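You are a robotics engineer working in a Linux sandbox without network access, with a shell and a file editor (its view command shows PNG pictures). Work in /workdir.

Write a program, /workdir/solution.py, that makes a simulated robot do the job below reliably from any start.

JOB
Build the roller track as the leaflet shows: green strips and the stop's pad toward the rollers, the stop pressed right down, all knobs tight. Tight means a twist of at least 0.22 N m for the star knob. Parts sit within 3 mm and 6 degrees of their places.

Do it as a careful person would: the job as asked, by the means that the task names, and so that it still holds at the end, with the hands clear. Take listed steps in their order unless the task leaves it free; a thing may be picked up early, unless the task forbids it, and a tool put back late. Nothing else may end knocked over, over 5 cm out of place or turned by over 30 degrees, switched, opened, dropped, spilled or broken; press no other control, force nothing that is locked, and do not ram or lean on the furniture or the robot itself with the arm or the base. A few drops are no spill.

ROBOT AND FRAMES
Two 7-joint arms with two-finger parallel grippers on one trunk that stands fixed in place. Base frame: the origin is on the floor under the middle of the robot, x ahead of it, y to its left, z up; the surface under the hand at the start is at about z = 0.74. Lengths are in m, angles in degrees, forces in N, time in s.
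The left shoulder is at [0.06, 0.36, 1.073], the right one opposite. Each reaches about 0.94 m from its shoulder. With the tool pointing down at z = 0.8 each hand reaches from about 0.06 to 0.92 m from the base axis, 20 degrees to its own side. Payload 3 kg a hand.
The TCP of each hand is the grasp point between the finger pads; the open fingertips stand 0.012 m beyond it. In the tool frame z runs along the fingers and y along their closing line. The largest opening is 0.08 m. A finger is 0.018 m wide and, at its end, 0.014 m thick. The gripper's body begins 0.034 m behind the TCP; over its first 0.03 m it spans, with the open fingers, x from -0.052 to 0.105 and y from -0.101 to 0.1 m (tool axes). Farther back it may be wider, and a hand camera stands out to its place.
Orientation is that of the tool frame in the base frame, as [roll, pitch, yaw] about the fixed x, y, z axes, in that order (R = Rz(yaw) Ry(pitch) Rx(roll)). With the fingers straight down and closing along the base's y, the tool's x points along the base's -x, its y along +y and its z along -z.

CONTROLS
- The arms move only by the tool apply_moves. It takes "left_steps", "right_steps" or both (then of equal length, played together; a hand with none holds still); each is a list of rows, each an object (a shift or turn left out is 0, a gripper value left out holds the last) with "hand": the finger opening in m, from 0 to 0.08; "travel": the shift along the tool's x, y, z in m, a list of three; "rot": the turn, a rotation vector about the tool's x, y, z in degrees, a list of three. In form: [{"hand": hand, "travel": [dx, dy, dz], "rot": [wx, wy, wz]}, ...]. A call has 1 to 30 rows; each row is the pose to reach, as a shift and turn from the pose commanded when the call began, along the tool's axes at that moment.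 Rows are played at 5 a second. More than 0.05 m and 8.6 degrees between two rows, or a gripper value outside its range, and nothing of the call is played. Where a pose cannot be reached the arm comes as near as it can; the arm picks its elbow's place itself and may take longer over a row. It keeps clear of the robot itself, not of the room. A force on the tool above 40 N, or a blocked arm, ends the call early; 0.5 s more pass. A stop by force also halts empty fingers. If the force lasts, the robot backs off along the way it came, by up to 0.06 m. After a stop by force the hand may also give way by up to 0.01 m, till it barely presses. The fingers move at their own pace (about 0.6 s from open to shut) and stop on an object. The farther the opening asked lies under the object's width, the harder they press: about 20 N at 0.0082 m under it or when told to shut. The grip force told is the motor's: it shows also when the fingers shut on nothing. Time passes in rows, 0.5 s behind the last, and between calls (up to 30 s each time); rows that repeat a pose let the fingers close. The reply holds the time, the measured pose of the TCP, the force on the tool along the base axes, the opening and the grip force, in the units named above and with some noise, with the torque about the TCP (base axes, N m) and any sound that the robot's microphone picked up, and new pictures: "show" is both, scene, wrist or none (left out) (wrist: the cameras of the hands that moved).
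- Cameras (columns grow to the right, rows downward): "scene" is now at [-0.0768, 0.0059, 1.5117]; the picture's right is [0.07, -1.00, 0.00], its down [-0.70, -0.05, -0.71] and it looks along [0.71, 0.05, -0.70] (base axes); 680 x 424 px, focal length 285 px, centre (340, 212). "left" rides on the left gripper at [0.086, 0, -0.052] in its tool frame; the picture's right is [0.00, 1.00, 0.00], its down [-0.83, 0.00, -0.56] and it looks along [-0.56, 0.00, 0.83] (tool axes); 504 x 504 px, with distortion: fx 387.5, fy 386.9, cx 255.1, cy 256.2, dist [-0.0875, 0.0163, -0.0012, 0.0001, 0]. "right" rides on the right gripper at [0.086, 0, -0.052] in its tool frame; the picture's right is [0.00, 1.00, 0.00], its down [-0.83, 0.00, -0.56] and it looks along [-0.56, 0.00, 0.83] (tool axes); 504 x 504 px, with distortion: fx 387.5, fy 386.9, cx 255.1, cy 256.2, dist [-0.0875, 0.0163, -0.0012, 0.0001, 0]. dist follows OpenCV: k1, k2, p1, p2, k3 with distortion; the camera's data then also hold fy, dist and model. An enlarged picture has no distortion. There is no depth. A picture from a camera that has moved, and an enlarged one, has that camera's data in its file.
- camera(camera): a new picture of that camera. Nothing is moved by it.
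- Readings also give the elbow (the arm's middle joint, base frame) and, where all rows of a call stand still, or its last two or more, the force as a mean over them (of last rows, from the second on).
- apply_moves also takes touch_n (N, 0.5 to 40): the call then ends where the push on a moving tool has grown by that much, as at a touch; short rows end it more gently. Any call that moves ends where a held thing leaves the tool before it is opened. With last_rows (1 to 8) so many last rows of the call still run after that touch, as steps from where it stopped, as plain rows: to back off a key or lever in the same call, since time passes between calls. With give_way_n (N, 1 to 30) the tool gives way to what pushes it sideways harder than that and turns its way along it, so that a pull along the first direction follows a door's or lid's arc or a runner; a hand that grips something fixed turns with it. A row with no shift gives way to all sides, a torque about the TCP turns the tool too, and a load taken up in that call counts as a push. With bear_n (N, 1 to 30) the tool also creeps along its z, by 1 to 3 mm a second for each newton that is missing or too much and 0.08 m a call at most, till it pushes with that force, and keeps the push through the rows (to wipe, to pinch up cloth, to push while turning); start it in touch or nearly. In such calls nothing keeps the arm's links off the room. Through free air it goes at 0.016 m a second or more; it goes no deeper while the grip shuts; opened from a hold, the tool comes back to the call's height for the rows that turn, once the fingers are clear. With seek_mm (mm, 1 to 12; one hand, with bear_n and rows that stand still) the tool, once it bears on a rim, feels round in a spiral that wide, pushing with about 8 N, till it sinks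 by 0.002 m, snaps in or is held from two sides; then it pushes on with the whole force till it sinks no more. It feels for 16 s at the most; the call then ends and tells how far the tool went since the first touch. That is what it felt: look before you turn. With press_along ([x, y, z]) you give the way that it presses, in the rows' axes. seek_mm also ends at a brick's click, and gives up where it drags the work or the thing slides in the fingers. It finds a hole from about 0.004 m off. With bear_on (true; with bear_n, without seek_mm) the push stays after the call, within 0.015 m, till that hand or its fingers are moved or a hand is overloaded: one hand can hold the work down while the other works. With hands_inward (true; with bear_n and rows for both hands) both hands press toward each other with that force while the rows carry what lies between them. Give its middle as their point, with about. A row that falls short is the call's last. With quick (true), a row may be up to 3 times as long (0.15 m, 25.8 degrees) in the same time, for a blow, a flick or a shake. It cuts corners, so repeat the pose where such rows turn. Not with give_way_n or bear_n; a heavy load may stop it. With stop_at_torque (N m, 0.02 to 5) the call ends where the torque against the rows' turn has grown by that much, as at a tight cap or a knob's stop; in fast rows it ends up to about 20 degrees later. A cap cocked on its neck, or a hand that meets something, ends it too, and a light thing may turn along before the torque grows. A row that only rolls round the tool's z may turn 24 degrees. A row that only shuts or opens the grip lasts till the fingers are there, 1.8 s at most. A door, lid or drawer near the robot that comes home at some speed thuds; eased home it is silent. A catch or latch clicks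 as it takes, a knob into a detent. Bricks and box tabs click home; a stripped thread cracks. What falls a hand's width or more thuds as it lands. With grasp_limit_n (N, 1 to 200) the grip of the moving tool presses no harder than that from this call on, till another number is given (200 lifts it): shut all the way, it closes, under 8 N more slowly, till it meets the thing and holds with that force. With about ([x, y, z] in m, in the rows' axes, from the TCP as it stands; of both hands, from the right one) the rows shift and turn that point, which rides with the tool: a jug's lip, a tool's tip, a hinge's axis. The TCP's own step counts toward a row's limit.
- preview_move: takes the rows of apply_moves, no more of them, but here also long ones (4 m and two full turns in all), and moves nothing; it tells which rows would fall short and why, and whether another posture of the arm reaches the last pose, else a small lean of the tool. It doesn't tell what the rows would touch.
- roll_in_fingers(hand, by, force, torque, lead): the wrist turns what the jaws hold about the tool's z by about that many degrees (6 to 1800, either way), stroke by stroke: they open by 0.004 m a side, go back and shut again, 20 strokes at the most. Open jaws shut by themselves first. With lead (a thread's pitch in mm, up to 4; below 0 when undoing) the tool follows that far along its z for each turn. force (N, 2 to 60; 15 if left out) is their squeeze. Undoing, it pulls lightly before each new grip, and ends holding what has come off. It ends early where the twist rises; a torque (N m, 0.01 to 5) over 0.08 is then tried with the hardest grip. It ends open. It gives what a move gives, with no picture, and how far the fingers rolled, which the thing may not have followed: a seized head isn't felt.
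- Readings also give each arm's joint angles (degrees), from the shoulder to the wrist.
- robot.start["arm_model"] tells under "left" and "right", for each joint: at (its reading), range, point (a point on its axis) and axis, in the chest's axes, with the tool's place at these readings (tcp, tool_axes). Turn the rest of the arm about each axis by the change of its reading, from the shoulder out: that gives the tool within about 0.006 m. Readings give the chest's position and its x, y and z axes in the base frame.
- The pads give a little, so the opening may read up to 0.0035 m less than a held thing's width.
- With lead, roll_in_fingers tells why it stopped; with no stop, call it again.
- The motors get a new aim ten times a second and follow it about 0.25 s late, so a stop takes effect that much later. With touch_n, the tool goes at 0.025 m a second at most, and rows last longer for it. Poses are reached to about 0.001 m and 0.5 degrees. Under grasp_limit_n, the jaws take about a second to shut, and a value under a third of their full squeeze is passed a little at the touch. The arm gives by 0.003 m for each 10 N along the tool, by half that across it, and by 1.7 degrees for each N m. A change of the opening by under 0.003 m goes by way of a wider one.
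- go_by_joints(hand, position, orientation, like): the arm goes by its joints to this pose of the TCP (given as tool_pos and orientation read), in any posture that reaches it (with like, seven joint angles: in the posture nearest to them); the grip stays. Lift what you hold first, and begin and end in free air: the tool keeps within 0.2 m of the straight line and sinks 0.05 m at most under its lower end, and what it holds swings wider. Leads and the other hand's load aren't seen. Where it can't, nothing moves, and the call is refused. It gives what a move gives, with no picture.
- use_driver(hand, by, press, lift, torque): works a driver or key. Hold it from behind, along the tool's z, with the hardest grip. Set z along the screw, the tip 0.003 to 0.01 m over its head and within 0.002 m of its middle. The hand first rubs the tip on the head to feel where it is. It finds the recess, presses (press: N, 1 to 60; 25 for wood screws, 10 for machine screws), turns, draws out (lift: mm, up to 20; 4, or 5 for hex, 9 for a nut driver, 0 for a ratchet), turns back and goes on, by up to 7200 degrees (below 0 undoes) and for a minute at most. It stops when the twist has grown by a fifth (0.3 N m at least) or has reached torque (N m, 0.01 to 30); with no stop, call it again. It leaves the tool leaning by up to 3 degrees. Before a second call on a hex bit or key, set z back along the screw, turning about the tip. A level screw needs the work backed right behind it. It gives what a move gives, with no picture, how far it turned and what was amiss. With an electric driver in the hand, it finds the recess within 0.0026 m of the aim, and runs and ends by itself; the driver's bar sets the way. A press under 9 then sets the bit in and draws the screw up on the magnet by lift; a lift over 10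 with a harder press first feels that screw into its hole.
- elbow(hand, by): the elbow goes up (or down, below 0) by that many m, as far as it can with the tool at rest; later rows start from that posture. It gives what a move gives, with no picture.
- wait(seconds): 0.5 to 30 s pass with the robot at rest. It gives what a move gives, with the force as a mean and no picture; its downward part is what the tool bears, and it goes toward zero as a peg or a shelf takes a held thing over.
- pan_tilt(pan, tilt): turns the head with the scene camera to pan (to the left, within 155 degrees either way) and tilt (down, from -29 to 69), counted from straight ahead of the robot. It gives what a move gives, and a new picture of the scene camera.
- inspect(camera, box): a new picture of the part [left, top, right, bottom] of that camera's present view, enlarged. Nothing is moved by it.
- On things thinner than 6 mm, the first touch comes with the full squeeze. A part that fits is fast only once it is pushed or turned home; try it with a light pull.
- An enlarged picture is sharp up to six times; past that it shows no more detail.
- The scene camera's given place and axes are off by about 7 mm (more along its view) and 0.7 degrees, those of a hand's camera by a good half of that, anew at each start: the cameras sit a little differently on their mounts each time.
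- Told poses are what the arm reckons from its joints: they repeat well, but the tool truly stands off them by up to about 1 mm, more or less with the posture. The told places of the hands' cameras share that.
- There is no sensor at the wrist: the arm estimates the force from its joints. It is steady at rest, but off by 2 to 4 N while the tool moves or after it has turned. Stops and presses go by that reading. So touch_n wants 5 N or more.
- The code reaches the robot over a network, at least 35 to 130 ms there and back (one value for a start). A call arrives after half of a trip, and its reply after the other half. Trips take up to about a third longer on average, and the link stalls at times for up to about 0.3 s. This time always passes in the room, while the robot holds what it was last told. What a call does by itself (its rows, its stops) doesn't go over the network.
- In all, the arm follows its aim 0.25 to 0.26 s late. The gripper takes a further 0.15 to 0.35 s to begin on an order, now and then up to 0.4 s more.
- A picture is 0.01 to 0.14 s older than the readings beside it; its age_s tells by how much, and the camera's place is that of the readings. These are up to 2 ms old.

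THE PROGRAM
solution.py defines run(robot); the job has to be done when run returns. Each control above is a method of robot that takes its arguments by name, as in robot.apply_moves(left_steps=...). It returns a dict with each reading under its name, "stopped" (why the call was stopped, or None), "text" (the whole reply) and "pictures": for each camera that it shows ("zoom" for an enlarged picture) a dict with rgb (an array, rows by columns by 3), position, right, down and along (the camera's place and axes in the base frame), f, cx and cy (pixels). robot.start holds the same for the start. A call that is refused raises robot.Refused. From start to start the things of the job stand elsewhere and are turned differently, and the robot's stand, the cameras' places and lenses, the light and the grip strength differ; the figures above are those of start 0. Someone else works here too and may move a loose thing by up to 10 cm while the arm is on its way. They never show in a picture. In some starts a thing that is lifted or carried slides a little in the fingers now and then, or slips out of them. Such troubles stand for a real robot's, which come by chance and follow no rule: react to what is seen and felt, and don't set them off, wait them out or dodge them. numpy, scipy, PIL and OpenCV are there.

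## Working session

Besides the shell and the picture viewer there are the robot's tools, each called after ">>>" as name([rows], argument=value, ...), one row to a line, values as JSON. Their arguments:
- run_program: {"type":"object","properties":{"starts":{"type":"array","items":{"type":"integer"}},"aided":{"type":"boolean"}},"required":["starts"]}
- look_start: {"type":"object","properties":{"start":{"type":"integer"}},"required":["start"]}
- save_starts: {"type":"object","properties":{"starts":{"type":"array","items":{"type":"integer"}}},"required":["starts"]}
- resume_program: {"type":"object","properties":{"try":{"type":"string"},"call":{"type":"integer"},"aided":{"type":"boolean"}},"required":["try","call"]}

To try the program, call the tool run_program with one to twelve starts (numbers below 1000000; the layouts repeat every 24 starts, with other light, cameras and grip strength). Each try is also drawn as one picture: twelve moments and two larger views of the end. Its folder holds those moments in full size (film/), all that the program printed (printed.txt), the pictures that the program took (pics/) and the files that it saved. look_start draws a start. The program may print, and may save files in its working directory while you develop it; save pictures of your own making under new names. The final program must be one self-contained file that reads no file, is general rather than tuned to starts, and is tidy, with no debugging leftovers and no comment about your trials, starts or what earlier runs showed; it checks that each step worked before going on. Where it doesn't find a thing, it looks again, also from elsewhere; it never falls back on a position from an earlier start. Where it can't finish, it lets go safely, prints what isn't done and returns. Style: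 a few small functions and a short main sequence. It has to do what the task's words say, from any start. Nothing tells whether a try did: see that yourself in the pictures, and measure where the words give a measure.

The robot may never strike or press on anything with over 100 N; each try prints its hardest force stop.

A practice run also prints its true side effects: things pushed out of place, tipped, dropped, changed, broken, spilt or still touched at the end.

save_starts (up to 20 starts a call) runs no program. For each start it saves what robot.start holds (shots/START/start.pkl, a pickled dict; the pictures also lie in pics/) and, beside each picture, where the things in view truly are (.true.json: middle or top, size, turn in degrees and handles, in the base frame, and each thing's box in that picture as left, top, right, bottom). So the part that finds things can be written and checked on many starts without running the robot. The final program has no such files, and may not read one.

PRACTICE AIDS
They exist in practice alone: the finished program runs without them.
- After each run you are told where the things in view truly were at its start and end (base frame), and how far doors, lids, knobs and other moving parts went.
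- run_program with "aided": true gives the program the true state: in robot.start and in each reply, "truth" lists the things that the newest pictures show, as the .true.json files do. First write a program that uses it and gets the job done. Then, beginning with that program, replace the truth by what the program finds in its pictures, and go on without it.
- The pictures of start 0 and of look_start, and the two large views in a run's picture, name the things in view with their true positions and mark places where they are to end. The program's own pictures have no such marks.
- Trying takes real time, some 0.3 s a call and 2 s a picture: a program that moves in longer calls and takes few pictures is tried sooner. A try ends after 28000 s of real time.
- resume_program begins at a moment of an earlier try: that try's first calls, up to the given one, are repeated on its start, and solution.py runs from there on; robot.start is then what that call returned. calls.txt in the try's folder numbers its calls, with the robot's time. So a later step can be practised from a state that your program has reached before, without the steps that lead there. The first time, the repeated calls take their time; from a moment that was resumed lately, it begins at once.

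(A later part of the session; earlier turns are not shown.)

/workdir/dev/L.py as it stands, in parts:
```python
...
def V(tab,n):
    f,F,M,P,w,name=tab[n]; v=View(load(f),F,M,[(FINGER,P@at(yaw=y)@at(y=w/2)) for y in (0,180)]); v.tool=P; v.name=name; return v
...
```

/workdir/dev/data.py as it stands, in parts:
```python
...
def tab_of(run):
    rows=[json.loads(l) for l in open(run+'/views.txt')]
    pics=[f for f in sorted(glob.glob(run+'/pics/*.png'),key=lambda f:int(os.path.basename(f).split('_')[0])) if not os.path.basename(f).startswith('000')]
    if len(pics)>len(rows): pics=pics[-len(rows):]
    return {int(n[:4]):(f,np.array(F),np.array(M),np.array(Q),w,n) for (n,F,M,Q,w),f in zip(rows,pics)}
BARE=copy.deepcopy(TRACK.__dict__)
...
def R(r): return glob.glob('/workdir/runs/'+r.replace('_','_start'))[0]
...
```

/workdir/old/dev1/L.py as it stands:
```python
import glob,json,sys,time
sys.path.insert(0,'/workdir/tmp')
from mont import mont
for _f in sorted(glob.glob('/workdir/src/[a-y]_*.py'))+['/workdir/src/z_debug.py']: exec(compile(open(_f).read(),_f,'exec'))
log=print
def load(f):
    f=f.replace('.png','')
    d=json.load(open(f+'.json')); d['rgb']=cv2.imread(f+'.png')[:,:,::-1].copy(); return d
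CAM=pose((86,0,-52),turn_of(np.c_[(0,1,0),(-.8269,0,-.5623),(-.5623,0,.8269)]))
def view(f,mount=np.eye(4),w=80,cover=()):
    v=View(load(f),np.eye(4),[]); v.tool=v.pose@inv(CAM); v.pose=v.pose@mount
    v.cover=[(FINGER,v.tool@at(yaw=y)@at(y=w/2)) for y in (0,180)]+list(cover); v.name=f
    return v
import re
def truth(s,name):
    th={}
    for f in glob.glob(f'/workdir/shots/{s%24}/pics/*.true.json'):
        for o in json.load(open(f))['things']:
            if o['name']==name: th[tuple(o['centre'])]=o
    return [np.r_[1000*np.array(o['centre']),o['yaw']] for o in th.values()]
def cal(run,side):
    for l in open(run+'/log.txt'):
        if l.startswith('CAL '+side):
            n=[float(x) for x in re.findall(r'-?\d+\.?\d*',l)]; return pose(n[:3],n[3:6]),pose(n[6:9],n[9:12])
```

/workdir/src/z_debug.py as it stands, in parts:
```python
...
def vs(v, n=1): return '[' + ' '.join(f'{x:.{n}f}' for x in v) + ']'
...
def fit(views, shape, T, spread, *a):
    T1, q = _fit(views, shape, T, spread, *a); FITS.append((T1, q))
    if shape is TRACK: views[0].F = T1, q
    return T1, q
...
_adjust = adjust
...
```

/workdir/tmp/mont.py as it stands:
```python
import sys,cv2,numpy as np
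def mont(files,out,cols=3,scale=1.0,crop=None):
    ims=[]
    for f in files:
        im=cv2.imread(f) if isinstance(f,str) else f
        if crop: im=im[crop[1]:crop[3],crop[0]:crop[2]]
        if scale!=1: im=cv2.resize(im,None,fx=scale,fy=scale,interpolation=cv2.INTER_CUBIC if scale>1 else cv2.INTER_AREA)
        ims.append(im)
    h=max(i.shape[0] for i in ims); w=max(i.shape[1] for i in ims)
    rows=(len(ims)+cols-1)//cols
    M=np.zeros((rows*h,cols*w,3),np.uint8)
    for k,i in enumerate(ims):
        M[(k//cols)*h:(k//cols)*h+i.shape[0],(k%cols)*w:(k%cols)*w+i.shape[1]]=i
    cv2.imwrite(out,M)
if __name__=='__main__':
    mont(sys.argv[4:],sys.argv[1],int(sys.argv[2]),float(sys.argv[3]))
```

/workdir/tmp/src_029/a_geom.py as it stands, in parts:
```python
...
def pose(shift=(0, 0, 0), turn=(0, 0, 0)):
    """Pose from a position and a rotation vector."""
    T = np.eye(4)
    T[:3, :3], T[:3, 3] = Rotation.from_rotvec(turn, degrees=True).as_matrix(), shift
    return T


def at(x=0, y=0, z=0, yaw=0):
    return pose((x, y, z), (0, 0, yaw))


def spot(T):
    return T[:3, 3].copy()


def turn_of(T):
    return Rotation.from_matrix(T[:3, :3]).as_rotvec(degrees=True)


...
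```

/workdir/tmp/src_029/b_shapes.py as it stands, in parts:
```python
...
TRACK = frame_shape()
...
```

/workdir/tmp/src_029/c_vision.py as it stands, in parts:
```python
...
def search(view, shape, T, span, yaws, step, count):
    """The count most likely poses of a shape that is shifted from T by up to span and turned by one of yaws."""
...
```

```bash
cd /workdir && grep -n "STEP" runs/025_start50/log.txt | head -9 | tail -5;  dev/lb 025_start50 55 75 | cut -c1-150 | head -16; dev/lbQ 029_start74 64 66 | cut -c1-170; dev/pm 3 1 029_74:61o 029_74:63o 029_74:77o; dev/lb 029_start83 10 209 x | grep -v "^  m\|STEP" | cut -c1-150
```

```text
60:STEP 4 fit_roller right call 61 05:49:09
80:STEP 5 fit_roller right call 80 05:49:57
99:STEP 6 fit_roller left call 98 05:50:40
119:STEP 7 fit_roller right call 117 05:51:23
143:STEP 8 pass_stop left call 140 05:52:14
 #55 l 91.3 [-10.1 139.8 61.4] 0.2 6.6 F [0.1 -0.8 -3.9] w 29.2 28.7
  m 0056_l ROLLER n30 d [0 0 -0.7] [0.5 -0.2 -0.2] at [-0.2 140.4 59.4] [0.3 -0.2 -0.2] q 0.43 F[-0.9 -0.3 0.1]0.69
 #57 l 94.8 [-9.1 139.3 41.8] 0.2 7.1 F [0.5 0.4 2.4] w 29.2 29.2
  m 0058_l ROLLER n20 d [1.2 0.1 -1.3] [0 -0.9 -0.1] at [2 140 38.6] [0.8 -1.6 -0.3] q 0.48 F[-0.5 0.1 0.6]0.66
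 #59 l 97 [-9.7 140.2 39.8] 0.2 6.5 F [1.1 -0.3 0] w 39.1 0
 #60 l 98.5 [-9.3 140 100.7] 0.2 6.6 F [-0.1 1 2.2] w 39.1 0
  m 0061_l ROLLER n2 d [0.9 -0.2 0] [0 0.2 -0.1] at [0.9 139.8 40] [0 0.2 -0.1] q 0.61 F[-1 -0.4 -0.8]0.72
STEP 4 fit_roller right call 61 05:49:09
 #62 l 100.4 [-10.3 140 199.4] 0.1 6.7 F [0 0.4 1.4] w 80 0.1
 #63 l 102.7 [-200.4 400.5 259.8] 90.4 0.3 F [0.8 1.8 2.7] w 80 0
 #64 r 104.4 [-89.5 -350 332.5] -90.1 24.8 F [0.7 -0.3 2.7] w 80 0
 seen 0065_r steel roller [-117.1 -384.1 17.7]-6:0.71 [-104.1 -264.4 18.2]-6:0.60 [-110.8 -326.1 17.7]-7:0.49 [-30.4 -181.3 17.8]1:0.39
 #66 r 111.6 [-145.3 -381.1 165.3] -7.1 20.2 F [0.5 0.6 3.7] w 80 0
 seen 0067_r steel roller [-116.7 -384.4 18.1]-6:0.66 [-129.7 -393.1 16.8]-6:0.23 [-101.8 -395.8 17.1]-6:0.11
 #68 r 114.7 [-136.8 -382.8 65.2] -7.4 19.8 F [1 -0.1 2.4] w 45 0.1
 #69 r 117.1 [-136.7 -382.2 20.6] -7.4 19.8 F [-1.7 0.2 1.8] w 45 0.1
 #64 r 115.4 [-121.4 -268.4 65.9] -7.2 22.2 F [0.1 2 -0.6] M [0.05 -0.33 -0.64] w 46 0 q [13 37 -4 118 -8 3 -155]
 #65 r 118.1 [-120.6 -269 25.7] -7.1 22.2 F [-1 -2.7 3] M [0.35 0.01 0.04] w 46 0.5 q [13 43 -5 116 -9 -0 -153] TOUCH
 #66 r 118.8 [-120.9 -268.9 25.4] -7 22.3 F [0.2 -0.9 8.3] M [-0.30 0.07 0.05] w 46 0.1 q [14 43 -6 116 -9 -1 -153]
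CAL [-0.81 0.08 -3.77 -0.07 0.31 -0.16 0.69 -0.94 2.76 0.28 -0.06 0.13] q 0.65
CAL [2.95 2.67 2.60 0.17 -0.17 0.41 0.18 2.23 -0.94 -0.22 0.54 -0.20] q 0.67
 seen 0024_l steel roller [-68.2 335.8 17.2]22:0.69 [-25.1 227.8 17.8]22:0.67
 seen 0026_l steel roller [-25.8 228.4 18.3]22:0.59
  grasp 0029_l ROLLER n2 d [-0.6 0.2 1.2] [0 0 0] at [-26.4 228.6 19.5] [0 0 21.9] q 0.62
 seen 0042_l steel roller [-68 335.8 17.2]21:0.68
 seen 0044_l steel roller [-68.5 336.1 18.4]22:0.61
  grasp 0047_l ROLLER n4 d [-1 0.2 0.9] [0 0 -0.1] at [-69.5 336.3 19.3] [0 0 21.8] q 0.54
 seen 0063_r steel roller [4.3 -364.7 18.2]-3:0.59 [10.3 -249.9 18.1]-3:0.53 [7.4 -308.6 17.9]-3:0.46
 seen 0065_r steel roller [9.8 -249 18.2]-3:0.68
 #67 r 122.6 [-11.2 -247.4 28.4] -7.7 24.9 F [-0.3 -0.1 0.7] w 44 0.1 TOUCH
 #68 r 123.7 [-11.4 -247.6 28.4] -7.7 24.9 F [-0.2 -1.1 1.1] w 44 0.3 TOUCH
 seen 0072_r steel roller [10.6 -251.7 18.3]-3:0.74
  grasp 0075_r ROLLER n2 d [0.3 0.2 -0.7] [0 0 -0.2] at [10.9 -251.5 17.5] [0 0 -3.4] q 0.62
 seen 0090_r steel roller [4.5 -367.2 18.1]-4:0.56 [7.8 -311.2 17.6]-3:0.46
 seen 0092_r steel roller [3.7 -367.6 18.8]-3:0.50
  grasp 0095_r ROLLER n2 d [0 -0.8 -0.6] [0 0 0] at [3.6 -368.3 18.1] [0 0.1 -3.5] q 0.65
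 seen 0109_l red roller [-46.6 281.1 18.1]22:0.65
 seen 0111_l red roller [-47.3 281.8 18.2]22:0.76
  grasp 0114_l ROLLER n2 d [-0.7 0.1 1] [0 0 -0.1] at [-48 281.9 19.3] [0 0 21.8] q 0.85
 seen 0128_r steel roller [7.4 -311.7 18.1]-3:0.45 [-266.3 -340.5 17.8]75:0.38
 seen 0130_r steel roller [7.4 -309.4 18.9]-4:0.55
  grasp 0133_r ROLLER n6 d [-1 -0.1 -0.3] [0 0 0] at [6.5 -309.5 18.6] [0 0.1 -3.5] q 0.53
 seen 0147_l stop [23.9 457.2 0.2]25:0.88
 seen 0149_l stop [23.9 456.5 -0.7]25:0.92
  grasp 0152_l STOP n2 d [-0.3 -0.5 -0.4] [0 0 0] at [23.6 455.9 -1.1] [0.1 0 24.6] q 0.63
 seen 0165_r stop [-78.5 0.1 50.2]-90:0.92
  grasp 0168_r STOP n2 d [-0.2 0.5 -0.8] [0 0 0] at [-78.7 0.6 49.4] [-0.1 0 -90.1] q 0.75
 seen 0187_l rail [-265.4 180.6 -0.4]-90:0.81
 seen 0189_l rail [-266.5 180.6 -0.6]-90:0.99
 seen 0191_l rail [-266.7 180.4 -0.4]-90:0.98
  grasp 0194_l RAIL n2 d [-2.4 0 -0.3] [0 0 0.1] at [-269.1 180.4 -0.7] [0 0 -90.1] q 0.71
TROUBLE 210 the rail isn't seen where it should be
```

View /workdir/tmp/m.jpg

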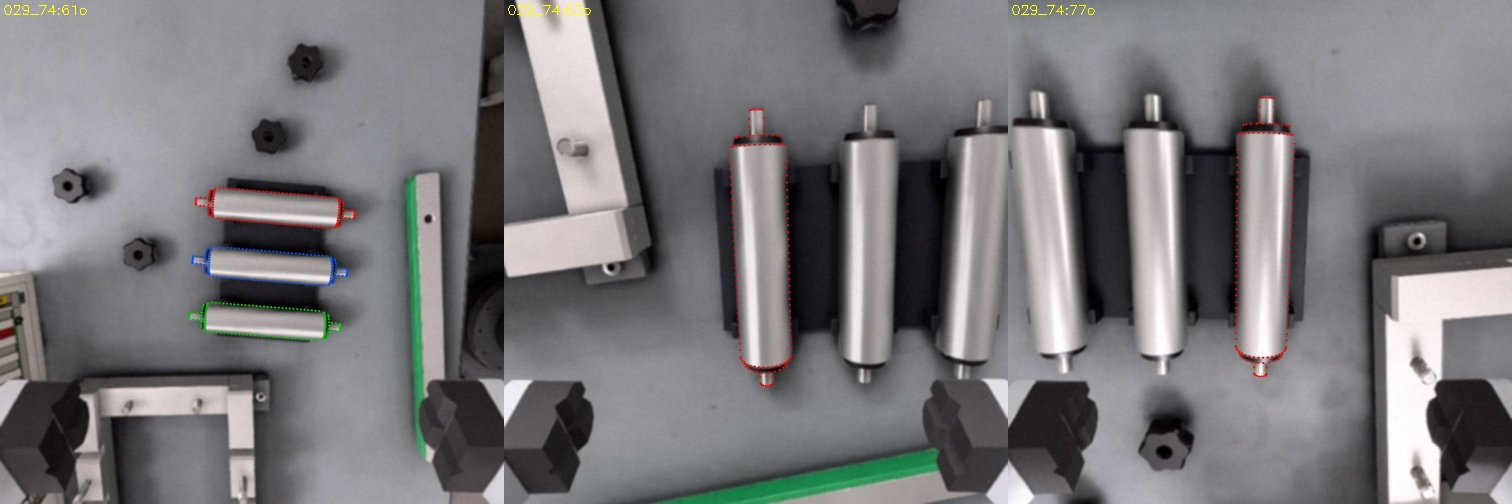

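```bash
cd /workdir/dev && export OMP_NUM_THREADS=1 && cat > t44.py <<'E'
from data import *
for run in sorted(glob.glob('/workdir/runs/'+sys.argv[1])):
    s=[s for s in map(json.loads,open(run+'/states.txt'))][2]
    print(run[-3:],*[f'{vs(spot(np.array(f))-(827,12,740))} {vs(turn_of(np.array(f)),2)} m{vs(spot(np.array(m)))}' for f,m in s['cal']],sep=' | ')
E
python3 t44.py '029*'; ls ../runs/029_start74/film; grep -h -B3 "fit grasp.*ROLLER" ../runs/029_*/log.txt | grep "^  #" | awk 'NR%2==0' | sed 's/ M .*w / w /; s/ q .*//' | grep " r " | sort -k8,8 | cut -c1-100 | head -40
```

```text
t72 | [-0.5 -1.7 -0.4] [-0.04 0.12 -0.14] m[-1.2 -2.1 1.6] | [0.6 0.1 -0.4] [0.03 0.08 -0.27] m[0.8 0.7 6.0]
t73 | [1.3 -0.2 -0.2] [0.02 0.06 0.02] m[0.9 -1.6 2.6] | [-0.8 0.2 -0.3] [0.02 0.08 -0.18] m[-2.2 -2.8 3.1]
t74 | [-1.0 -0.9 -0.2] [0.09 0.06 0.01] m[-1.7 2.6 3.0] | [0.9 0.5 -3.1] [0.16 -0.01 -0.98] m[3.5 -0.3 12.8]
t75 | [-1.1 -0.8 0.4] [-0.02 0.08 -0.05] m[1.5 2.2 -0.0] | [0.8 -1.2 -1.5] [-0.12 0.10 -0.02] m[0.2 -3.5 5.3]
t76 | [-0.3 1.2 0.4] [-0.21 -0.02 0.35] m[-5.6 -5.2 5.3] | [0.7 -0.4 -0.7] [-0.03 0.03 -0.07] m[0.0 1.3 7.9]
t77 | [-0.4 -0.4 0.3] [-0.05 -0.10 -0.33] m[-0.7 3.0 2.3] | [0.1 -0.8 -0.3] [-0.03 0.08 0.01] m[0.8 1.0 -5.7]
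t78 | [1.1 0.5 -0.3] [0.08 0.02 -0.20] m[-1.9 3.0 -6.4] | [-1.1 0.8 -0.1] [0.21 0.16 -0.03] m[4.1 3.4 -1.3]
t79 | [-1.0 -1.8 0.2] [-0.13 -0.07 0.35] m[0.8 -1.3 2.9] | [1.3 0.1 -0.6] [-0.03 -0.05 0.05] m[-1.1 -0.3 4.4]
t80 | [-0.2 -1.3 -0.2] [-0.00 0.04 0.04] m[-0.8 3.0 0.7] | [0.1 -1.0 -1.1] [-0.18 0.05 0.02] m[3.1 -3.0 -5.8]
t81 | [-0.3 1.4 0.9] [-0.01 -0.02 0.05] m[-0.2 -0.4 3.4] | [0.5 -0.8 -0.1] [0.04 0.05 -0.10] m[2.6 -2.0 1.1]
t82 | [1.3 0.1 -1.1] [0.15 -0.09 -0.15] m[0.8 -0.2 1.1] | [0.1 0.5 0.2] [0.03 0.00 -0.16] m[-2.1 -1.0 -1.2]
t83 | [-1.1 -1.9 -0.1] [0.09 -0.02 0.03] m[0.2 2.2 -0.9] | [1.6 0.3 -0.6] [0.10 -0.07 -0.13] m[0.7 -0.9 2.8]
00_0s.png
01_13s.png
02_25s.png
03_43s.png
04_54s.png
05_66s.png
06_90s.png
07_103s.png
08_118s.png
09_134s.png
10_160s.png
11_174s.png
  #127 r 236.4 [-116.5 -311.6 21.3] yaw -0.4 lean 8.0 F [-1.1 0.5 0.2] w 46.0 0.0
  #71 r 134.4 [-135.2 -265.2 21.5] yaw -0.6 lean 20.3 F [-0.2 1.1 2.5] w 46.1 0.1
  #136 r 237.0 [-100.4 -316.4 19.9] yaw -0.9 lean 8.1 F [0.6 0.4 -1.1] w 45.8 0.1
  #96 r 166.2 [-105.7 -258.7 21.0] yaw -1.2 lean 14.2 F [-0.4 0.4 -0.3] w 46.2 0.0
  #69 r 121.6 [-113.2 -375.0 19.9] yaw -1.9 lean 20.1 F [0.0 0.6 -0.2] w 45.8 0.1
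  #147 r 251.8 [-75.7 -314.3 21.2] yaw -15.6 lean 8.0 F [-0.2 0.3 -0.5] w 45.5 0.0
  #109 r 176.2 [-97.4 -369.0 21.2] yaw -16.2 lean 13.9 F [-1.1 -0.2 -0.3] w 45.9 0.1
  #65 r 115.3 [-72.4 -257.2 21.4] yaw -16.4 lean 19.8 F [1.0 -1.5 2.6] w 41.1 0.0
  #89 r 163.9 [-124.0 -371.1 20.0] yaw -2.5 lean 14.1 F [-1.5 0.4 1.8] w 45.8 0.5
  #71 r 129.3 [-126.0 -253.2 21.3] yaw -2.7 lean 20.1 F [0.0 -0.7 2.6] w 46.0 0.0
  #125 r 231.9 [-58.1 -331.5 20.6] yaw -3.3 lean 7.8 F [-1.3 -0.3 1.2] w 46.0 0.0
  #132 r 244.5 [-0.3 -308.7 21.9] yaw -3.5 lean 8.1 F [0.3 -0.1 -0.1] w 46.0 0.1
  #94 r 172.4 [-10.0 -368.1 21.4] yaw -3.5 lean 14.3 F [-1.0 0.5 -1.7] w 46.0 0.0
  #85 r 156.0 [-66.9 -389.5 20.5] yaw -3.8 lean 13.9 F [-1.0 -1.2 -0.3] w 46.0 0.2
  #67 r 119.6 [-68.0 -272.0 21.6] yaw -4.0 lean 19.9 F [-3.4 -0.1 4.2] w 46.0 0.0
  #74 r 134.7 [-10.9 -250.6 22.9] yaw -4.7 lean 22.3 F [0.7 0.6 5.7] w 42.0 0.0
  #87 r 151.6 [-12.3 -306.1 21.4] yaw -7.5 lean 13.9 F [-0.8 -3.0 -0.6] w 46.4 0.1
  #123 r 229.8 [-67.7 -257.9 20.6] yaw -8.0 lean 7.6 F [-0.8 -0.8 0.2] w 45.0 0.1
  #69 r 117.3 [-25.5 -363.8 20.9] yaw -8.5 lean 20.4 F [0.1 2.1 1.5] w 46.0 0.2
  #85 r 162.6 [-90.7 -372.1 21.4] yaw -8.6 lean 13.6 F [0.8 0.5 1.1] w 46.0 0.1
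  #125 r 222.0 [2.6 -249.1 23.7] yaw -8.7 lean 11.9 F [-1.4 -0.1 4.3] w 46.0 0.1
  #67 r 127.0 [-88.3 -313.1 20.9] yaw -8.9 lean 20.2 F [-0.7 -2.6 3.1] w 46.0 0.1
  #129 r 242.0 [-122.2 -322.4 20.4] yaw 0.2 lean 7.9 F [-1.1 1.1 -2.4] w 46.1 0.0
  #89 r 167.5 [-127.6 -381.5 20.8] yaw 0.4 lean 14.0 F [-0.5 -1.0 0.2] w 45.6 0.1
  #65 r 133.8 [-43.0 -340.2 21.0] yaw 11.7 lean 20.2 F [0.1 -1.1 0.3] w 46.0 0.1
  #85 r 171.9 [-23.8 -395.7 21.5] yaw 11.9 lean 14.3 F [0.8 1.2 1.4] w 46.0 0.2
  #127 r 251.2 [-42.9 -280.2 20.9] yaw 12.4 lean 7.9 F [-0.2 0.6 0.2] w 46.0 0.1
  #78 r 133.6 [-29.3 -275.3 22.0] yaw 15.1 lean 22.1 F [0.4 0.3 2.5] w 45.8 0.0
  #69 r 118.7 [-28.7 -275.5 22.2] yaw 15.6 lean 22.3 F [0.4 -1.3 2.4] w 46.1 0.1
  #96 r 170.1 [11.1 -384.2 21.1] yaw 16.0 lean 14.2 F [3.1 1.4 -0.2] w 46.1 0.0
  #134 r 246.3 [0.6 -327.5 21.3] yaw 16.7 lean 8.2 F [0.9 0.4 -0.8] w 45.6 0.0
  #89 r 152.6 [-32.2 -257.9 21.9] yaw 2.6 lean 20.5 F [0.2 -1.2 2.0] w 46.1 0.1
  #147 r 263.6 [-16.7 -312.7 21.2] yaw 3.1 lean 8.3 F [0.8 -0.3 1.7] w 46.1 0.1
  #107 r 188.5 [-19.8 -371.8 21.0] yaw 3.7 lean 13.9 F [-2.1 -0.5 2.7] w 45.8 0.1
```

View /workdir/runs/029_start74/film.png

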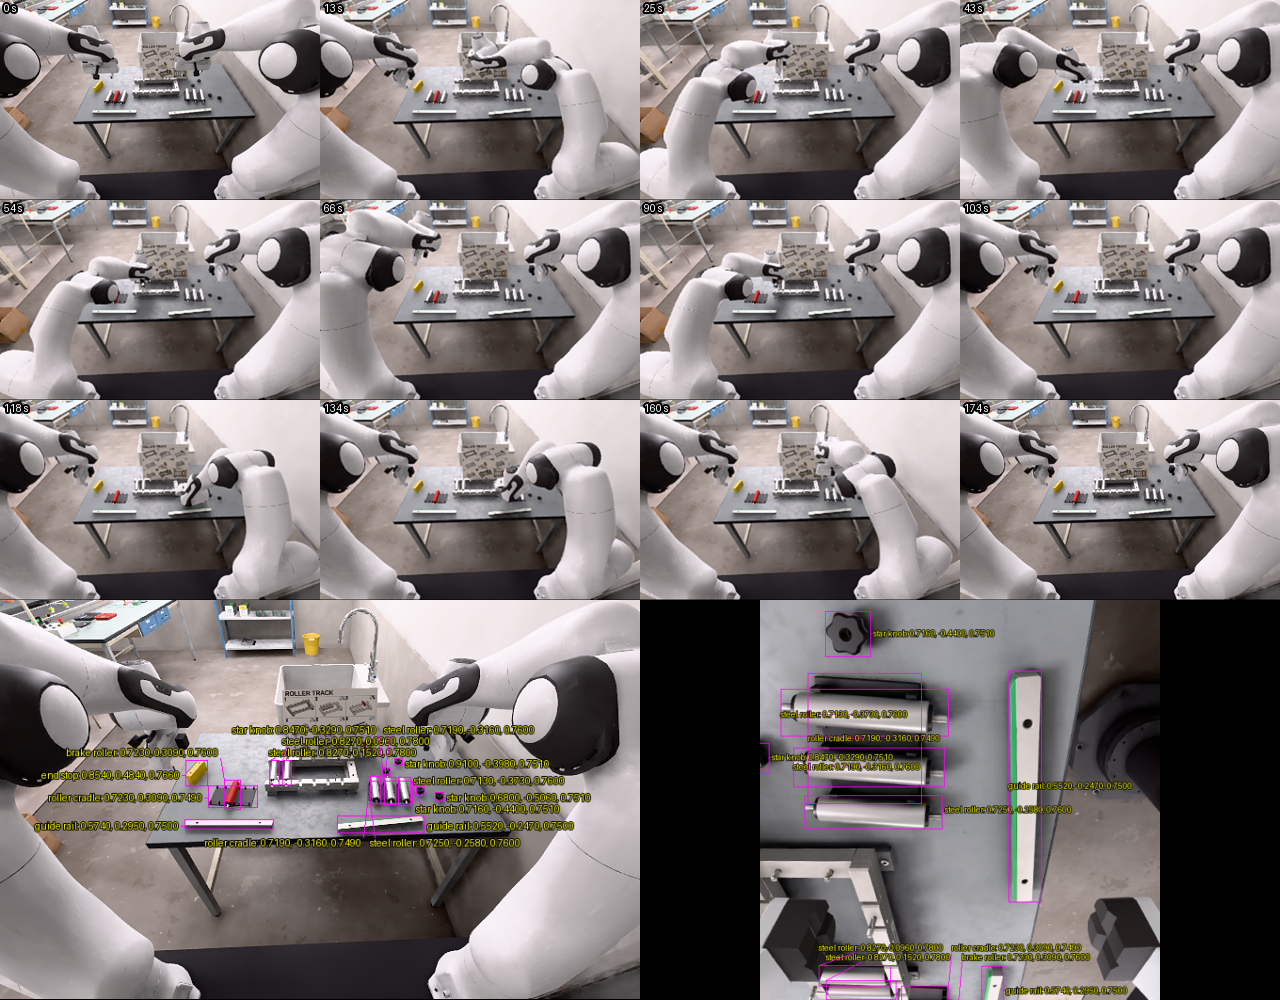

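```bash
cd /workdir/dev && export OMP_NUM_THREADS=1 && cat L.py | head -40 && cat > t45.py <<'E'
from data import *
def views_of(r,side):
    tab=tab_of(R(r)); cs=[c for c in sorted(tab) if tab[c][5].endswith(side)][:4]
    TRACK.__dict__.update(copy.deepcopy(BARE)); return [V(tab,c) for c in cs]
def tell(T,M,q): return f'{vs(spot(T)-(27,12,0))} {vs(turn_of(T),2)} m{vs(spot(M))}{vs(turn_of(M),2)} q{q:.2f}'
if __name__=='__main__':
    views=views_of('029_74','r')
    for view in views:
        guess, _ = max((fit([view], TRACK, T, (8, 8, 6, 1, 1, 2)) for T in search(view, TRACK, at(), 120, range(-10, 11, 2), 4, 4)), key=lambda found: found[1])
        M=at(); print('guess',tell(guess,M,_))
        for reach in 16,16,8:
            x, quality = L._adjust(lambda x: [(v, TRACK, v.pose @ inv(v.pose @ M @ pose(x[6:9], x[9:])) @ guess @ pose(x[:3], x[3:6])) for v in views],(8, 8, 6, 1, 1, 2, 5, 5, 5, 1, 1, 1), reach)
            guess=guess @ pose(x[:3], x[3:6]); M=M@pose(x[6:9], x[9:]); print('   ',tell(guess,M,quality))
E
python3 t45.py; grep CAL ../runs/029_start74/log.txt
```

```text
import glob,json,sys,time
sys.path.insert(0,'/workdir/tmp')
from mont import mont
for _f in sorted(glob.glob('/workdir/src/[a-y]_*.py'))+['/workdir/src/z_debug.py']: exec(compile(open(_f).read(),_f,'exec'))
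log=print; DEBUG_FITS.clear()
def load(f):
    f=f.replace('.png','')
    d=json.load(open(f+'.json')); d['rgb']=cv2.imread(f+'.png')[:,:,::-1].copy(); return d
CAM=pose((86,0,-52),turn_of(np.c_[(0,1,0),(-.8269,0,-.5623),(-.5623,0,.8269)]))
def view(f,mount=np.eye(4),w=80,cover=(),frame=np.eye(4)):
    v=View(load(f),frame,np.eye(4),[]); v.tool=v.pose@inv(CAM); v.pose=v.pose@mount
    v.cover=[(FINGER,v.tool@at(yaw=y)@at(y=w/2)) for y in (0,180)]+list(cover); v.name=f
    return v
import re
def truth(s,name):
    th={}
    for f in glob.glob(f'/workdir/shots/{s%24}/pics/*.true.json'):
        for o in json.load(open(f))['things']:
            if o['name']==name: th[tuple(o['centre'])]=o
    return [np.r_[1000*np.array(o['centre']),o['yaw']] for o in th.values()]
def cal(run,side):
    for l in open(run+'/log.txt'):
        if l.startswith('CAL '+side):
            n=[float(x) for x in re.findall(r'-?\d+\.?\d*',l)]; return pose(n[:3],n[3:6]),pose(n[6:9],n[9:12])
def views_of(run):
    run=glob.glob(f'/workdir/runs/{run}*')[0] if '/' not in run else run
    rows=[json.loads(l) for l in open(run+'/views.txt')]
    pics=[f for f in sorted(glob.glob(run+'/pics/*.png'),key=lambda f:int(os.path.basename(f).split('_')[0])) if not os.path.basename(f).startswith('000') and ('left' in f or 'right' in f)]
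    out={}
    for name,F,M,P,w in rows:
        F,M,P=map(np.array,(F,M,P))
        for f in pics:
            d=json.load(open(f[:-4]+'.json'))
            if norm(1000*np.array(d['position'])-spot(F@P@CAM))<1.5 and os.path.basename(f).split('_')[1][0]==name[-1]:
                out[int(name[:4])]=(f,F,M,P,w,name); pics.remove(f); break
    return out
def V(tab,n):
    f,F,M,P,w,name=tab[n]; v=View(load(f),F,M,[(FINGER,P@at(yaw=y)@at(y=w/2)) for y in (0,180)]); v.tool=P; v.name=name; return v
def crop(v,items,centre,half,scale=5):
    im=overlay(v,items,scale); u=(v.project(np.array([centre],float))[0]*scale).astype(int); h=half*scale
guess [-8.8 -2.2 5.4] [-0.09 0.41 0.19] m[0.0 0.0 0.0][0.00 0.00 0.00] q0.66
    [0.9 0.5 -3.1] [0.16 -0.01 -0.98] m[3.5 -0.3 12.8][-0.55 -0.55 0.99] q0.46
    [0.9 1.0 0.3] [0.26 0.11 -0.61] m[1.4 1.8 10.1][-0.57 -0.15 0.79] q0.66
    [0.9 1.0 0.3] [0.26 0.10 -0.58] m[1.3 1.8 10.1][-0.57 -0.14 0.76] q0.66
guess [1.0 -8.2 5.8] [-0.34 -0.04 0.15] m[0.0 0.0 0.0][0.00 0.00 0.00] q0.70
    [0.8 1.0 0.1] [0.23 0.10 -0.46] m[1.1 1.7 10.2][-0.55 -0.09 0.65] q0.66
    [0.9 1.0 0.2] [0.25 0.11 -0.53] m[1.2 1.7 10.2][-0.57 -0.12 0.72] q0.66
    [0.9 1.0 0.2] [0.25 0.10 -0.54] m[1.2 1.7 10.1][-0.56 -0.12 0.73] q0.66
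guess [7.1 -0.3 8.6] [0.09 -0.62 0.19] m[0.0 0.0 0.0][0.00 0.00 0.00] q0.64
    [0.8 1.0 0.2] [0.22 0.07 -0.46] m[1.2 1.6 10.2][-0.58 -0.12 0.64] q0.66
    [0.9 1.0 0.2] [0.25 0.11 -0.53] m[1.2 1.7 10.2][-0.57 -0.11 0.72] q0.66
    [0.9 1.0 0.2] [0.25 0.10 -0.56] m[1.3 1.8 10.1][-0.57 -0.13 0.75] q0.66
guess [1.4 1.9 10.8] [0.22 -0.15 0.16] m[0.0 0.0 0.0][0.00 0.00 0.00] q0.66
    [0.8 1.0 0.2] [0.24 0.10 -0.51] m[1.2 1.7 10.1][-0.57 -0.11 0.70] q0.65
    [0.9 1.0 0.2] [0.25 0.11 -0.53] m[1.2 1.7 10.2][-0.57 -0.11 0.72] q0.66
    [0.9 1.0 0.2] [0.25 0.11 -0.55] m[1.2 1.8 10.1][-0.56 -0.12 0.74] q0.66
CAL [9.78 2.70 -8.46 0.25 -0.42 -1.17 3.46 -0.30 12.79 -0.55 -0.55 0.99] q 0.46
CAL [4.89 1.89 -0.71 0.60 -0.17 0.45 -1.66 2.64 3.02 -0.09 0.78 -0.00] q 0.67
```

```bash
cd /workdir && dev/lb 029_start83 192 262 | cut -c1-150 | grep -v "w 80\|w 79" | head -60; echo; dev/lb 029_start81 180 250 x | cut -c1-150
```

```text
 #192 l 362.1 [-263.7 180.9 62] 89.9 0.2 F [-1.1 0.5 -1] w 44 0.1
 #193 l 364.5 [-263.7 180.7 16.6] 89.9 0.2 F [0.5 -1.1 0.8] w 44 0
  grasp 0194_l RAIL n2 d [-2.4 0 -0.3] [0 0 0.1] at [-269.1 180.4 -0.7] [0 0 -90.1] q 0.71
 #195 l 366.4 [-264.1 180.8 16.7] 89.8 0.2 F [0.1 -0.2 2.4] w 27.2 37.5
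 #196 l 373.2 [-192 102.3 61.8] -96.5 0.4 F [-0.4 1.1 -3.4] w 27.2 37.8
 #197 l 375.9 [-30.1 54.9 101.3] -96 0.4 F [0 1.5 -1.2] w 27.2 38.1
  m 0198_l RAIL n2 d [-1 0.1 0.6] [0.2 -0.1 0] at [-28.2 55.1 84.6] [0 -0.1 84] q 0.64 F[1.4 -0.4 -0.1]0.62
 #199 l 377.8 [-29.6 55.2 81.7] -96 0.4 F [-0.6 1.1 0.2] w 27.2 38.2
  m 0200_l RAIL n2 d [0.1 0 -0.1] [0.1 -0.1 0] at [-27.6 55.4 64.9] [0 -0.2 84] q 0.66 F[1.2 -0.4 -0.3]0.60
 #201 l 380 [-29.4 55.1 71.5] -96 0.2 F [2.3 2.3 -1.7] w 27.2 37.8
  m 0202_l RAIL n2 d [-0.1 0 -0.3] [-0.1 0 0] at [-27.4 55.4 54.3] [-0.1 -0.4 84.1] q 0.70 F[1.3 -0.4 -0.2]0.55
 #203 l 381.6 [-30.6 55.2 70.1] -96 0.7 F [1.7 1.7 -2.9] w 37.2 0
 #204 l 383.1 [-29.7 54.7 130.6] -96 0.7 F [2.4 0.4 -1.3] w 37.2 0
TROUBLE 210 the rail isn't seen where it should be
  m 0209_l RAIL n80 d [-8.3 7.3 -2] [-0.2 0 -4.1] at [-35.7 62.7 52.3] [-0.3 -0.2 80] q 0.14 F[0.4 0.2 -0.4]0.63 F[0 0 -0.1]0.63
 seen 0218_l rail
 seen 0220_l rail [-29.4 165.6 73.1]-94:0.78 up[0 -1 0.1] [-31.8 133.6 74.3]-94:0.75 up[0 -1 0.1]
 seen 0222_l rail [-31.3 148.1 68.8]-91:0.64 up[0 -1 0.2] [-26.2 163.1 66]83:0.52 up[-0.3 0.1 1]
 seen 0224_l rail [-31.5 149 68.7]-91:0.67 up[0 -1 0.1] [-24.7 164.4 64.1]83:0.54 up[-0.3 0 1]
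 #225 l 487.5 [-20.7 148.5 118.5] -90.7 0.1 F [-0.2 0.5 -2.1] w 39.6 0
 #226 l 489.9 [-20.4 148.9 73.8] -90.7 0.2 F [3.3 1 0.2] w 39.6 0
  grasp 0227_l RAIL n42 d [3.8 0.8 -0.1] [-0.1 0 -2.6] at [-27.8 149.9 68.7] [-62.6 64.9 -76.3] q 0.39
TROUBLE 227 the rail has moved
 #228 l 492 [-20.3 148.9 73.6] -90.7 0.2 F [2.6 1.1 0.3] w 43.6 0.1
 #229 l 493.7 [-20.5 148.2 133.3] -90.7 0.2 F [1.8 1 -2.1] w 43.6 0.1
 seen 0236_l rail [-7.5 158.6 0.2]87:0.60
 seen 0238_l rail [-9.8 132.5 72.3]84:0.64 up[0 -1 0]
 seen 0240_l rail [-31.6 147.1 68.9]-90:0.68 up[0 -1 0.2] [-26.1 163.1 65.3]83:0.57 up[-0.3 0.1 1]
 #241 l 544.6 [-20.9 146.5 117.8] -90.2 0.3 F [1.7 1.5 -1.7] w 39.6 0.1
 #242 l 547 [-20.8 146.1 72.5] -90.3 0.3 F [-1.2 -0.7 1.7] w 39.6 0.1
  grasp 0243_l RAIL n42 d [2.7 -0.9 0.6] [-0.2 -0.1 -1.8] at [-28.9 146.2 69.5] [-62.4 63.8 -75.4] q 0.38
TROUBLE 243 the rail has moved
 #244 l 548.8 [-20.9 146.3 72.5] -90.3 0.3 F [-1 -0.5 1.1] w 43.6 0
 #245 l 550.2 [-20.6 146.8 132.8] -90.3 0.3 F [-1.1 -1.1 1.3] w 43.6 0.1
 seen 0252_l rail [-7.7 158.6 0.4]87:0.55
 seen 0254_l rail [-8.8 140.5 70.8]84:0.70 up[-0.1 -1 0]
 seen 0256_l rail [-31.7 147.7 69.1]-90:0.66 up[0 -1 0.2]
 #257 l 601.8 [-21.1 147.2 117.8] -90.4 0.1 F [-0.9 -0.8 0.4] w 39.6 0
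 #258 l 604.2 [-21.3 147.5 72.3] -90.5 0.1 F [-1.1 0.3 0.2] w 39.6 0.1
  grasp 0259_l RAIL n40 d [2 -2 0.2] [-0.3 -0.2 -0.7] at [-29.7 145.7 69.3] [-62.8 62.9 -74.7] q 0.39
 #260 l 606.4 [-21.2 147.7 72.4] -90.2 0.2 F [-0.8 0.6 -1.1] w 27.2 37.6
TROUBLE 260 the fingers don't hold the rail
 #261 l 607.9 [-21.2 147.7 72.4] -90.2 0.2 F [-0.8 -0.6 -0.8] w 31.2 0
 #262 l 609.2 [-20.9 148 132.5] -90.1 0.2 F [0.5 -0.7 -0.4] w 31.2 0

 seen 0182_l rail [-199.3 294.9 -0.6]-90:0.97
 seen 0184_l rail [-199.6 294.9 -0.6]-90:0.99
 seen 0186_l rail [-199.4 294.8 -0.6]-90:0.99
TROUBLE 189 the rail isn't seen where it should be
  grasp 0189_l RAIL n80 d [1.6 -0.1 0.1] [0 0 -0.1] at [-197.8 294.6 -0.5] [0 0 -90.3] q 0.03
 seen 0198_l rail [-254.4 309.7 -0.8]-90:0.88
 seen 0200_l rail [-254.5 309.8 -0.8]-90:0.99
 seen 0202_l rail [-254.6 309.8 -0.7]-90:0.98
  grasp 0205_l RAIL n2 d [-0.3 0 0.1] [0 0 0] at [-254.8 309.8 -0.7] [-0.1 0 -89.9] q 0.97
  m 0209_l RAIL n2 d [-0.9 0.2 -1.4] [0.3 -0.2 -0.2] at [-28.7 56 83.4] [0 -0.2 83.9] q 0.94 F[0.2 0.1 0]0.57
  m 0211_l RAIL n2 d [-0.1 0 -0.5] [-0.1 -0.1 0] at [-27.5 55 65.1] [-0.2 -0.3 83.9] q 0.98 F[0.3 -0.3 -0.4]0.54
  m 0213_l RAIL n2 d [0 0 -0.2] [0 -0.2 0.1] at [-27.4 54.8 54.4] [-0.3 -0.6 84] q 0.98 F[0.3 -0.2 0.2]0.47
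  m 0220_l RAIL n2 d [0.5 2.8 0.1] [-0.1 0.1 0] at [-26.9 57.6 54.5] [-0.3 -0.5 84] q 0.90 F[0.3 0.3 -0.6]0.65 F[0.3 -0.4 -0.3]0.65
TROUBLE 228 the rail isn't seen where it should be
  m 0227_l RAIL n80 d [-10.1 4.6 0.6] [-0.1 2.9 0.4] at [68.9 4.6 88.6] [2.2 2.4 90.4] q 0.17 F[-0.3 0.4 -0.5]0.62 F[0.3 -0.2 -0.1]0.51
 seen 0239_l rail [4.3 45.4 54.6]89:0.92 [-0.9 74.3 18.2]-91:0.51 up[0 -1 0.1]
  m 0243_l RAIL n2 d [-0.4 -0.5 0.4] [-0.1 0 0] at [3.9 44.9 55] [-0.1 0 88.7] q 0.92 F[0.2 0.3 -0.7]0.68 F[0.3 -0.6 -0.2]0.62
  m 0250_l RAIL n2 d [1.2 0.6 -0.6] [0.4 0.2 0.3] at [80.2 0.6 87.4] [0.5 -0.1 90.3] q 0.81 F[-0.4 0.2 -0.6]0.77 F[-0.1 -0.5 0]0.56
```

```bash
cd /workdir && dev/lbQ 029_start83 204 212 | cut -c1-170; dev/lbQ 029_start81 215 232 | cut -c1-170; dev/pm 4 0.8 029_83:209 029_83:210 029_83:222o 029_83:227o 029_81:227 029_81:228 029_81:250o 029_81:189
```

```text
 #204 l 383.1 [-29.7 54.7 130.6] -96 0.7 F [2.4 0.4 -1.3] M [-0.04 0.14 0.10] w 37.2 0 q [36 66 -31 49 30 71 96]
 #205 l 384.6 [-29.9 54.8 199.9] -96 0.3 F [0.9 0.9 -3.9] M [-0.04 0.04 0.16] w 79.6 0.1 q [36 62 -31 46 28 78 97]
 #206 l 392.1 [-21.5 217 215.8] -6.2 31.9 F [-0.6 -2.5 -2] M [-0.04 -0.35 1.27] w 79.6 0.1 q [-12 36 24 99 8 20 -192]
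 #207 r 394.6 [-54.7 -103.4 214.1] -5.7 32.2 F [1 -0.1 0.4] M [0.04 0.19 0.10] w 80 0.1 q [25 34 -4 100 16 14 -170]
 #208 l 395.9 [-25.1 186.3 155.2] -6.2 32 F [1 -2.4 -4.2] M [-0.04 -0.22 1.32] w 79.6 0.1 q [-8 42 22 98 6 14 -190]
 #208 r 395.9 [-51 -74.2 155.6] -6.3 32.3 F [0.1 -1 -0.7] M [0.09 -0.10 0.09] w 80 0 q [27 42 -4 96 14 10 -166]
TROUBLE 210 the rail isn't seen where it should be
  m 0209_l RAIL n80 d [-8.3 7.3 -2] [-0.2 0 -4.1] at [-35.7 62.7 52.3] [-0.3 -0.2 80] q 0.14 F[0.4 0.2 -0.4]0.63 F[0 0 -0.1]0.63
 #211 l 401.4 [-25 186.3 155.4] -6.2 32 F [0 -2.7 -3.9] M [-0.02 -0.30 1.40] w 79.6 0 q [-8 42 22 98 6 14 -190]
 #212 l 403 [-25.4 186.2 215.9] -5.7 32.1 F [0 -2.7 -4.8] M [-0.13 -0.41 1.19] w 79.6 0 q [-7 35 22 99 8 19 -189]
 #215 l 404.2 [-29.9 54.4 132] -96.1 0.7 F [0.9 1.5 -0.9] M [-0.15 -0.06 -0.19] w 37.4 0 q [36 67 -32 48 31 72 96]
 #216 l 405.8 [-30 55 200.2] -96.1 0.6 F [0.3 0.3 -2] M [-0.01 0.13 0.02] w 80.1 0 q [36 62 -32 46 30 78 96]
 #217 l 413.4 [-21.3 215.6 215.8] -6 32.3 F [1.6 2 -3.4] M [-0.85 -0.89 0.17] w 80.1 0.1 q [-12 36 24 99 9 20 -193]
 #218 r 415.5 [-54.9 -104.3 214.8] -6.1 32.3 F [-1.4 0.2 0.8] M [-0.15 -0.28 0.10] w 79.6 0.3 q [10 34 11 101 -9 14 -152]
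 #219 l 416.7 [-24.6 186.8 155.9] -6.2 32.3 F [0.6 2.5 -3.5] M [-0.92 -1.06 0.29] w 80.1 0 q [-8 42 22 99 6 13 -190]
 #219 r 416.7 [-52.1 -73.8 154.6] -6.3 32.7 F [-1.1 2.5 1.6] M [-0.56 -0.11 -0.23] w 79.6 0 q [15 42 8 96 -11 9 -148]
  m 0220_l RAIL n2 d [0.5 2.8 0.1] [-0.1 0.1 0] at [-26.9 57.6 54.5] [-0.3 -0.5 84] q 0.90 F[0.3 0.3 -0.6]0.65 F[0.3 -0.4 -0.3]0.65
 #222 l 418.5 [-24.3 186.4 115.1] -6.4 32.2 F [1.4 3 -4.1] M [-0.96 -0.99 0.23] w 80.1 0.1 q [-8 47 23 97 5 11 -191]
 #222 r 418.5 [-51.7 -69.7 114] -6.3 32.7 F [-0.9 1 -1] M [0.00 -0.23 -0.20] w 79.6 0.1 q [16 47 7 94 -12 6 -147]
 #223 l 420.3 [-24 186.5 85.7] -6.5 32.2 F [0.5 0.2 0.4] M [-0.05 0.04 -0.03] w 80.1 0 q [-8 50 22 96 4 9 -192]
 #223 r 420.3 [-51.4 -69.5 84.5] -6.1 32.5 F [0 0 0.7] M [-0.21 -0.14 0.22] w 79.6 0.1 q [17 51 5 93 -13 5 -146]
 #224 l 423.3 [-24.6 177.9 85.5] -5.7 31.9 F [1.9 14.5 1.1] M [0.35 0.19 -0.08] w 80.1 0.1 q [-5 50 20 96 4 8 -189]
 #224 r 423.3 [-47.9 -60.4 84.6] -6.3 32 F [-1.7 -15.1 1.6] M [-0.35 0.04 0.06] w 80.1 1.1 q [18 52 4 90 -13 6 -145]
 #225 l 429.9 [30.9 132.7 119] -2.6 32.2 F [0 -0.4 0.3] M [-0.11 0.07 -0.05] w 80.1 0 q [3 56 15 78 1 18 -179]
 #225 r 429.9 [23.7 -87.5 118.6] -2.5 32.6 F [0.3 -0.5 -0.6] M [-0.08 -0.03 0.25] w 79.6 0 q [9 58 14 73 -11 18 -159]
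 #226 l 433.3 [65.8 109.9 120] -0.2 32.2 F [0 -0.3 0.3] M [-0.04 -0.05 -0.15] w 80.1 0.1 q [8 64 12 60 0 25 -174]
 #226 r 433.3 [69.3 -110.6 118.4] -0.2 32.6 F [0 -0.2 1.5] M [-0.21 0.01 0.09] w 79.6 0 q [6 69 18 54 -10 28 -168]
TROUBLE 228 the rail isn't seen where it should be
  m 0227_l RAIL n80 d [-10.1 4.6 0.6] [-0.1 2.9 0.4] at [68.9 4.6 88.6] [2.2 2.4 90.4] q 0.17 F[-0.3 0.4 -0.5]0.62 F[0.3 -0.2 -0.1]0.51
 #229 l 444.1 [-18.5 173.7 120.8] -4.9 32 F [1.3 0 0.6] M [0.00 0.06 -0.18] w 80.1 0.2 q [-5 47 20 96 3 11 -186]
 #229 r 444.1 [-40.5 -62.7 120.5] -6 32 F [0.3 -0.3 -1.1] M [-0.19 0.10 0.22] w 79.6 0.1 q [17 48 6 90 -12 10 -147]
 #230 l 446.9 [-24 177.7 87.6] -5.4 31.9 F [0.2 0.2 1.1] M [0.03 0.06 0.00] w 80.1 0.2 q [-6 50 21 96 2 8 -187]
 #230 r 446.9 [-47.6 -59.6 87.6] -6.2 32 F [0.8 -0.2 0.4] M [-0.14 0.18 0.21] w 79.6 0 q [19 51 4 90 -13 7 -145]
 #231 l 450.7 [-45.2 196.1 137.5] -5.4 31.9 F [0.7 -0.6 0.1] M [0.17 -0.01 -0.12] w 80.1 0 q [-10 41 24 104 4 10 -189]
 #231 r 450.7 [-68 -78.2 137.2] -6.2 31.9 F [0.7 0.8 1.3] M [-0.31 0.23 0.11] w 79.6 0.1 q [16 42 6 100 -14 7 -145]
 #232 l 451.7 [-45.2 196 137.5] -5.4 31.9 F [0.8 -0.5 0.2] M [0.17 -0.01 -0.08] w 80.1 0.1 q [-10 41 24 104 4 10 -189]
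```

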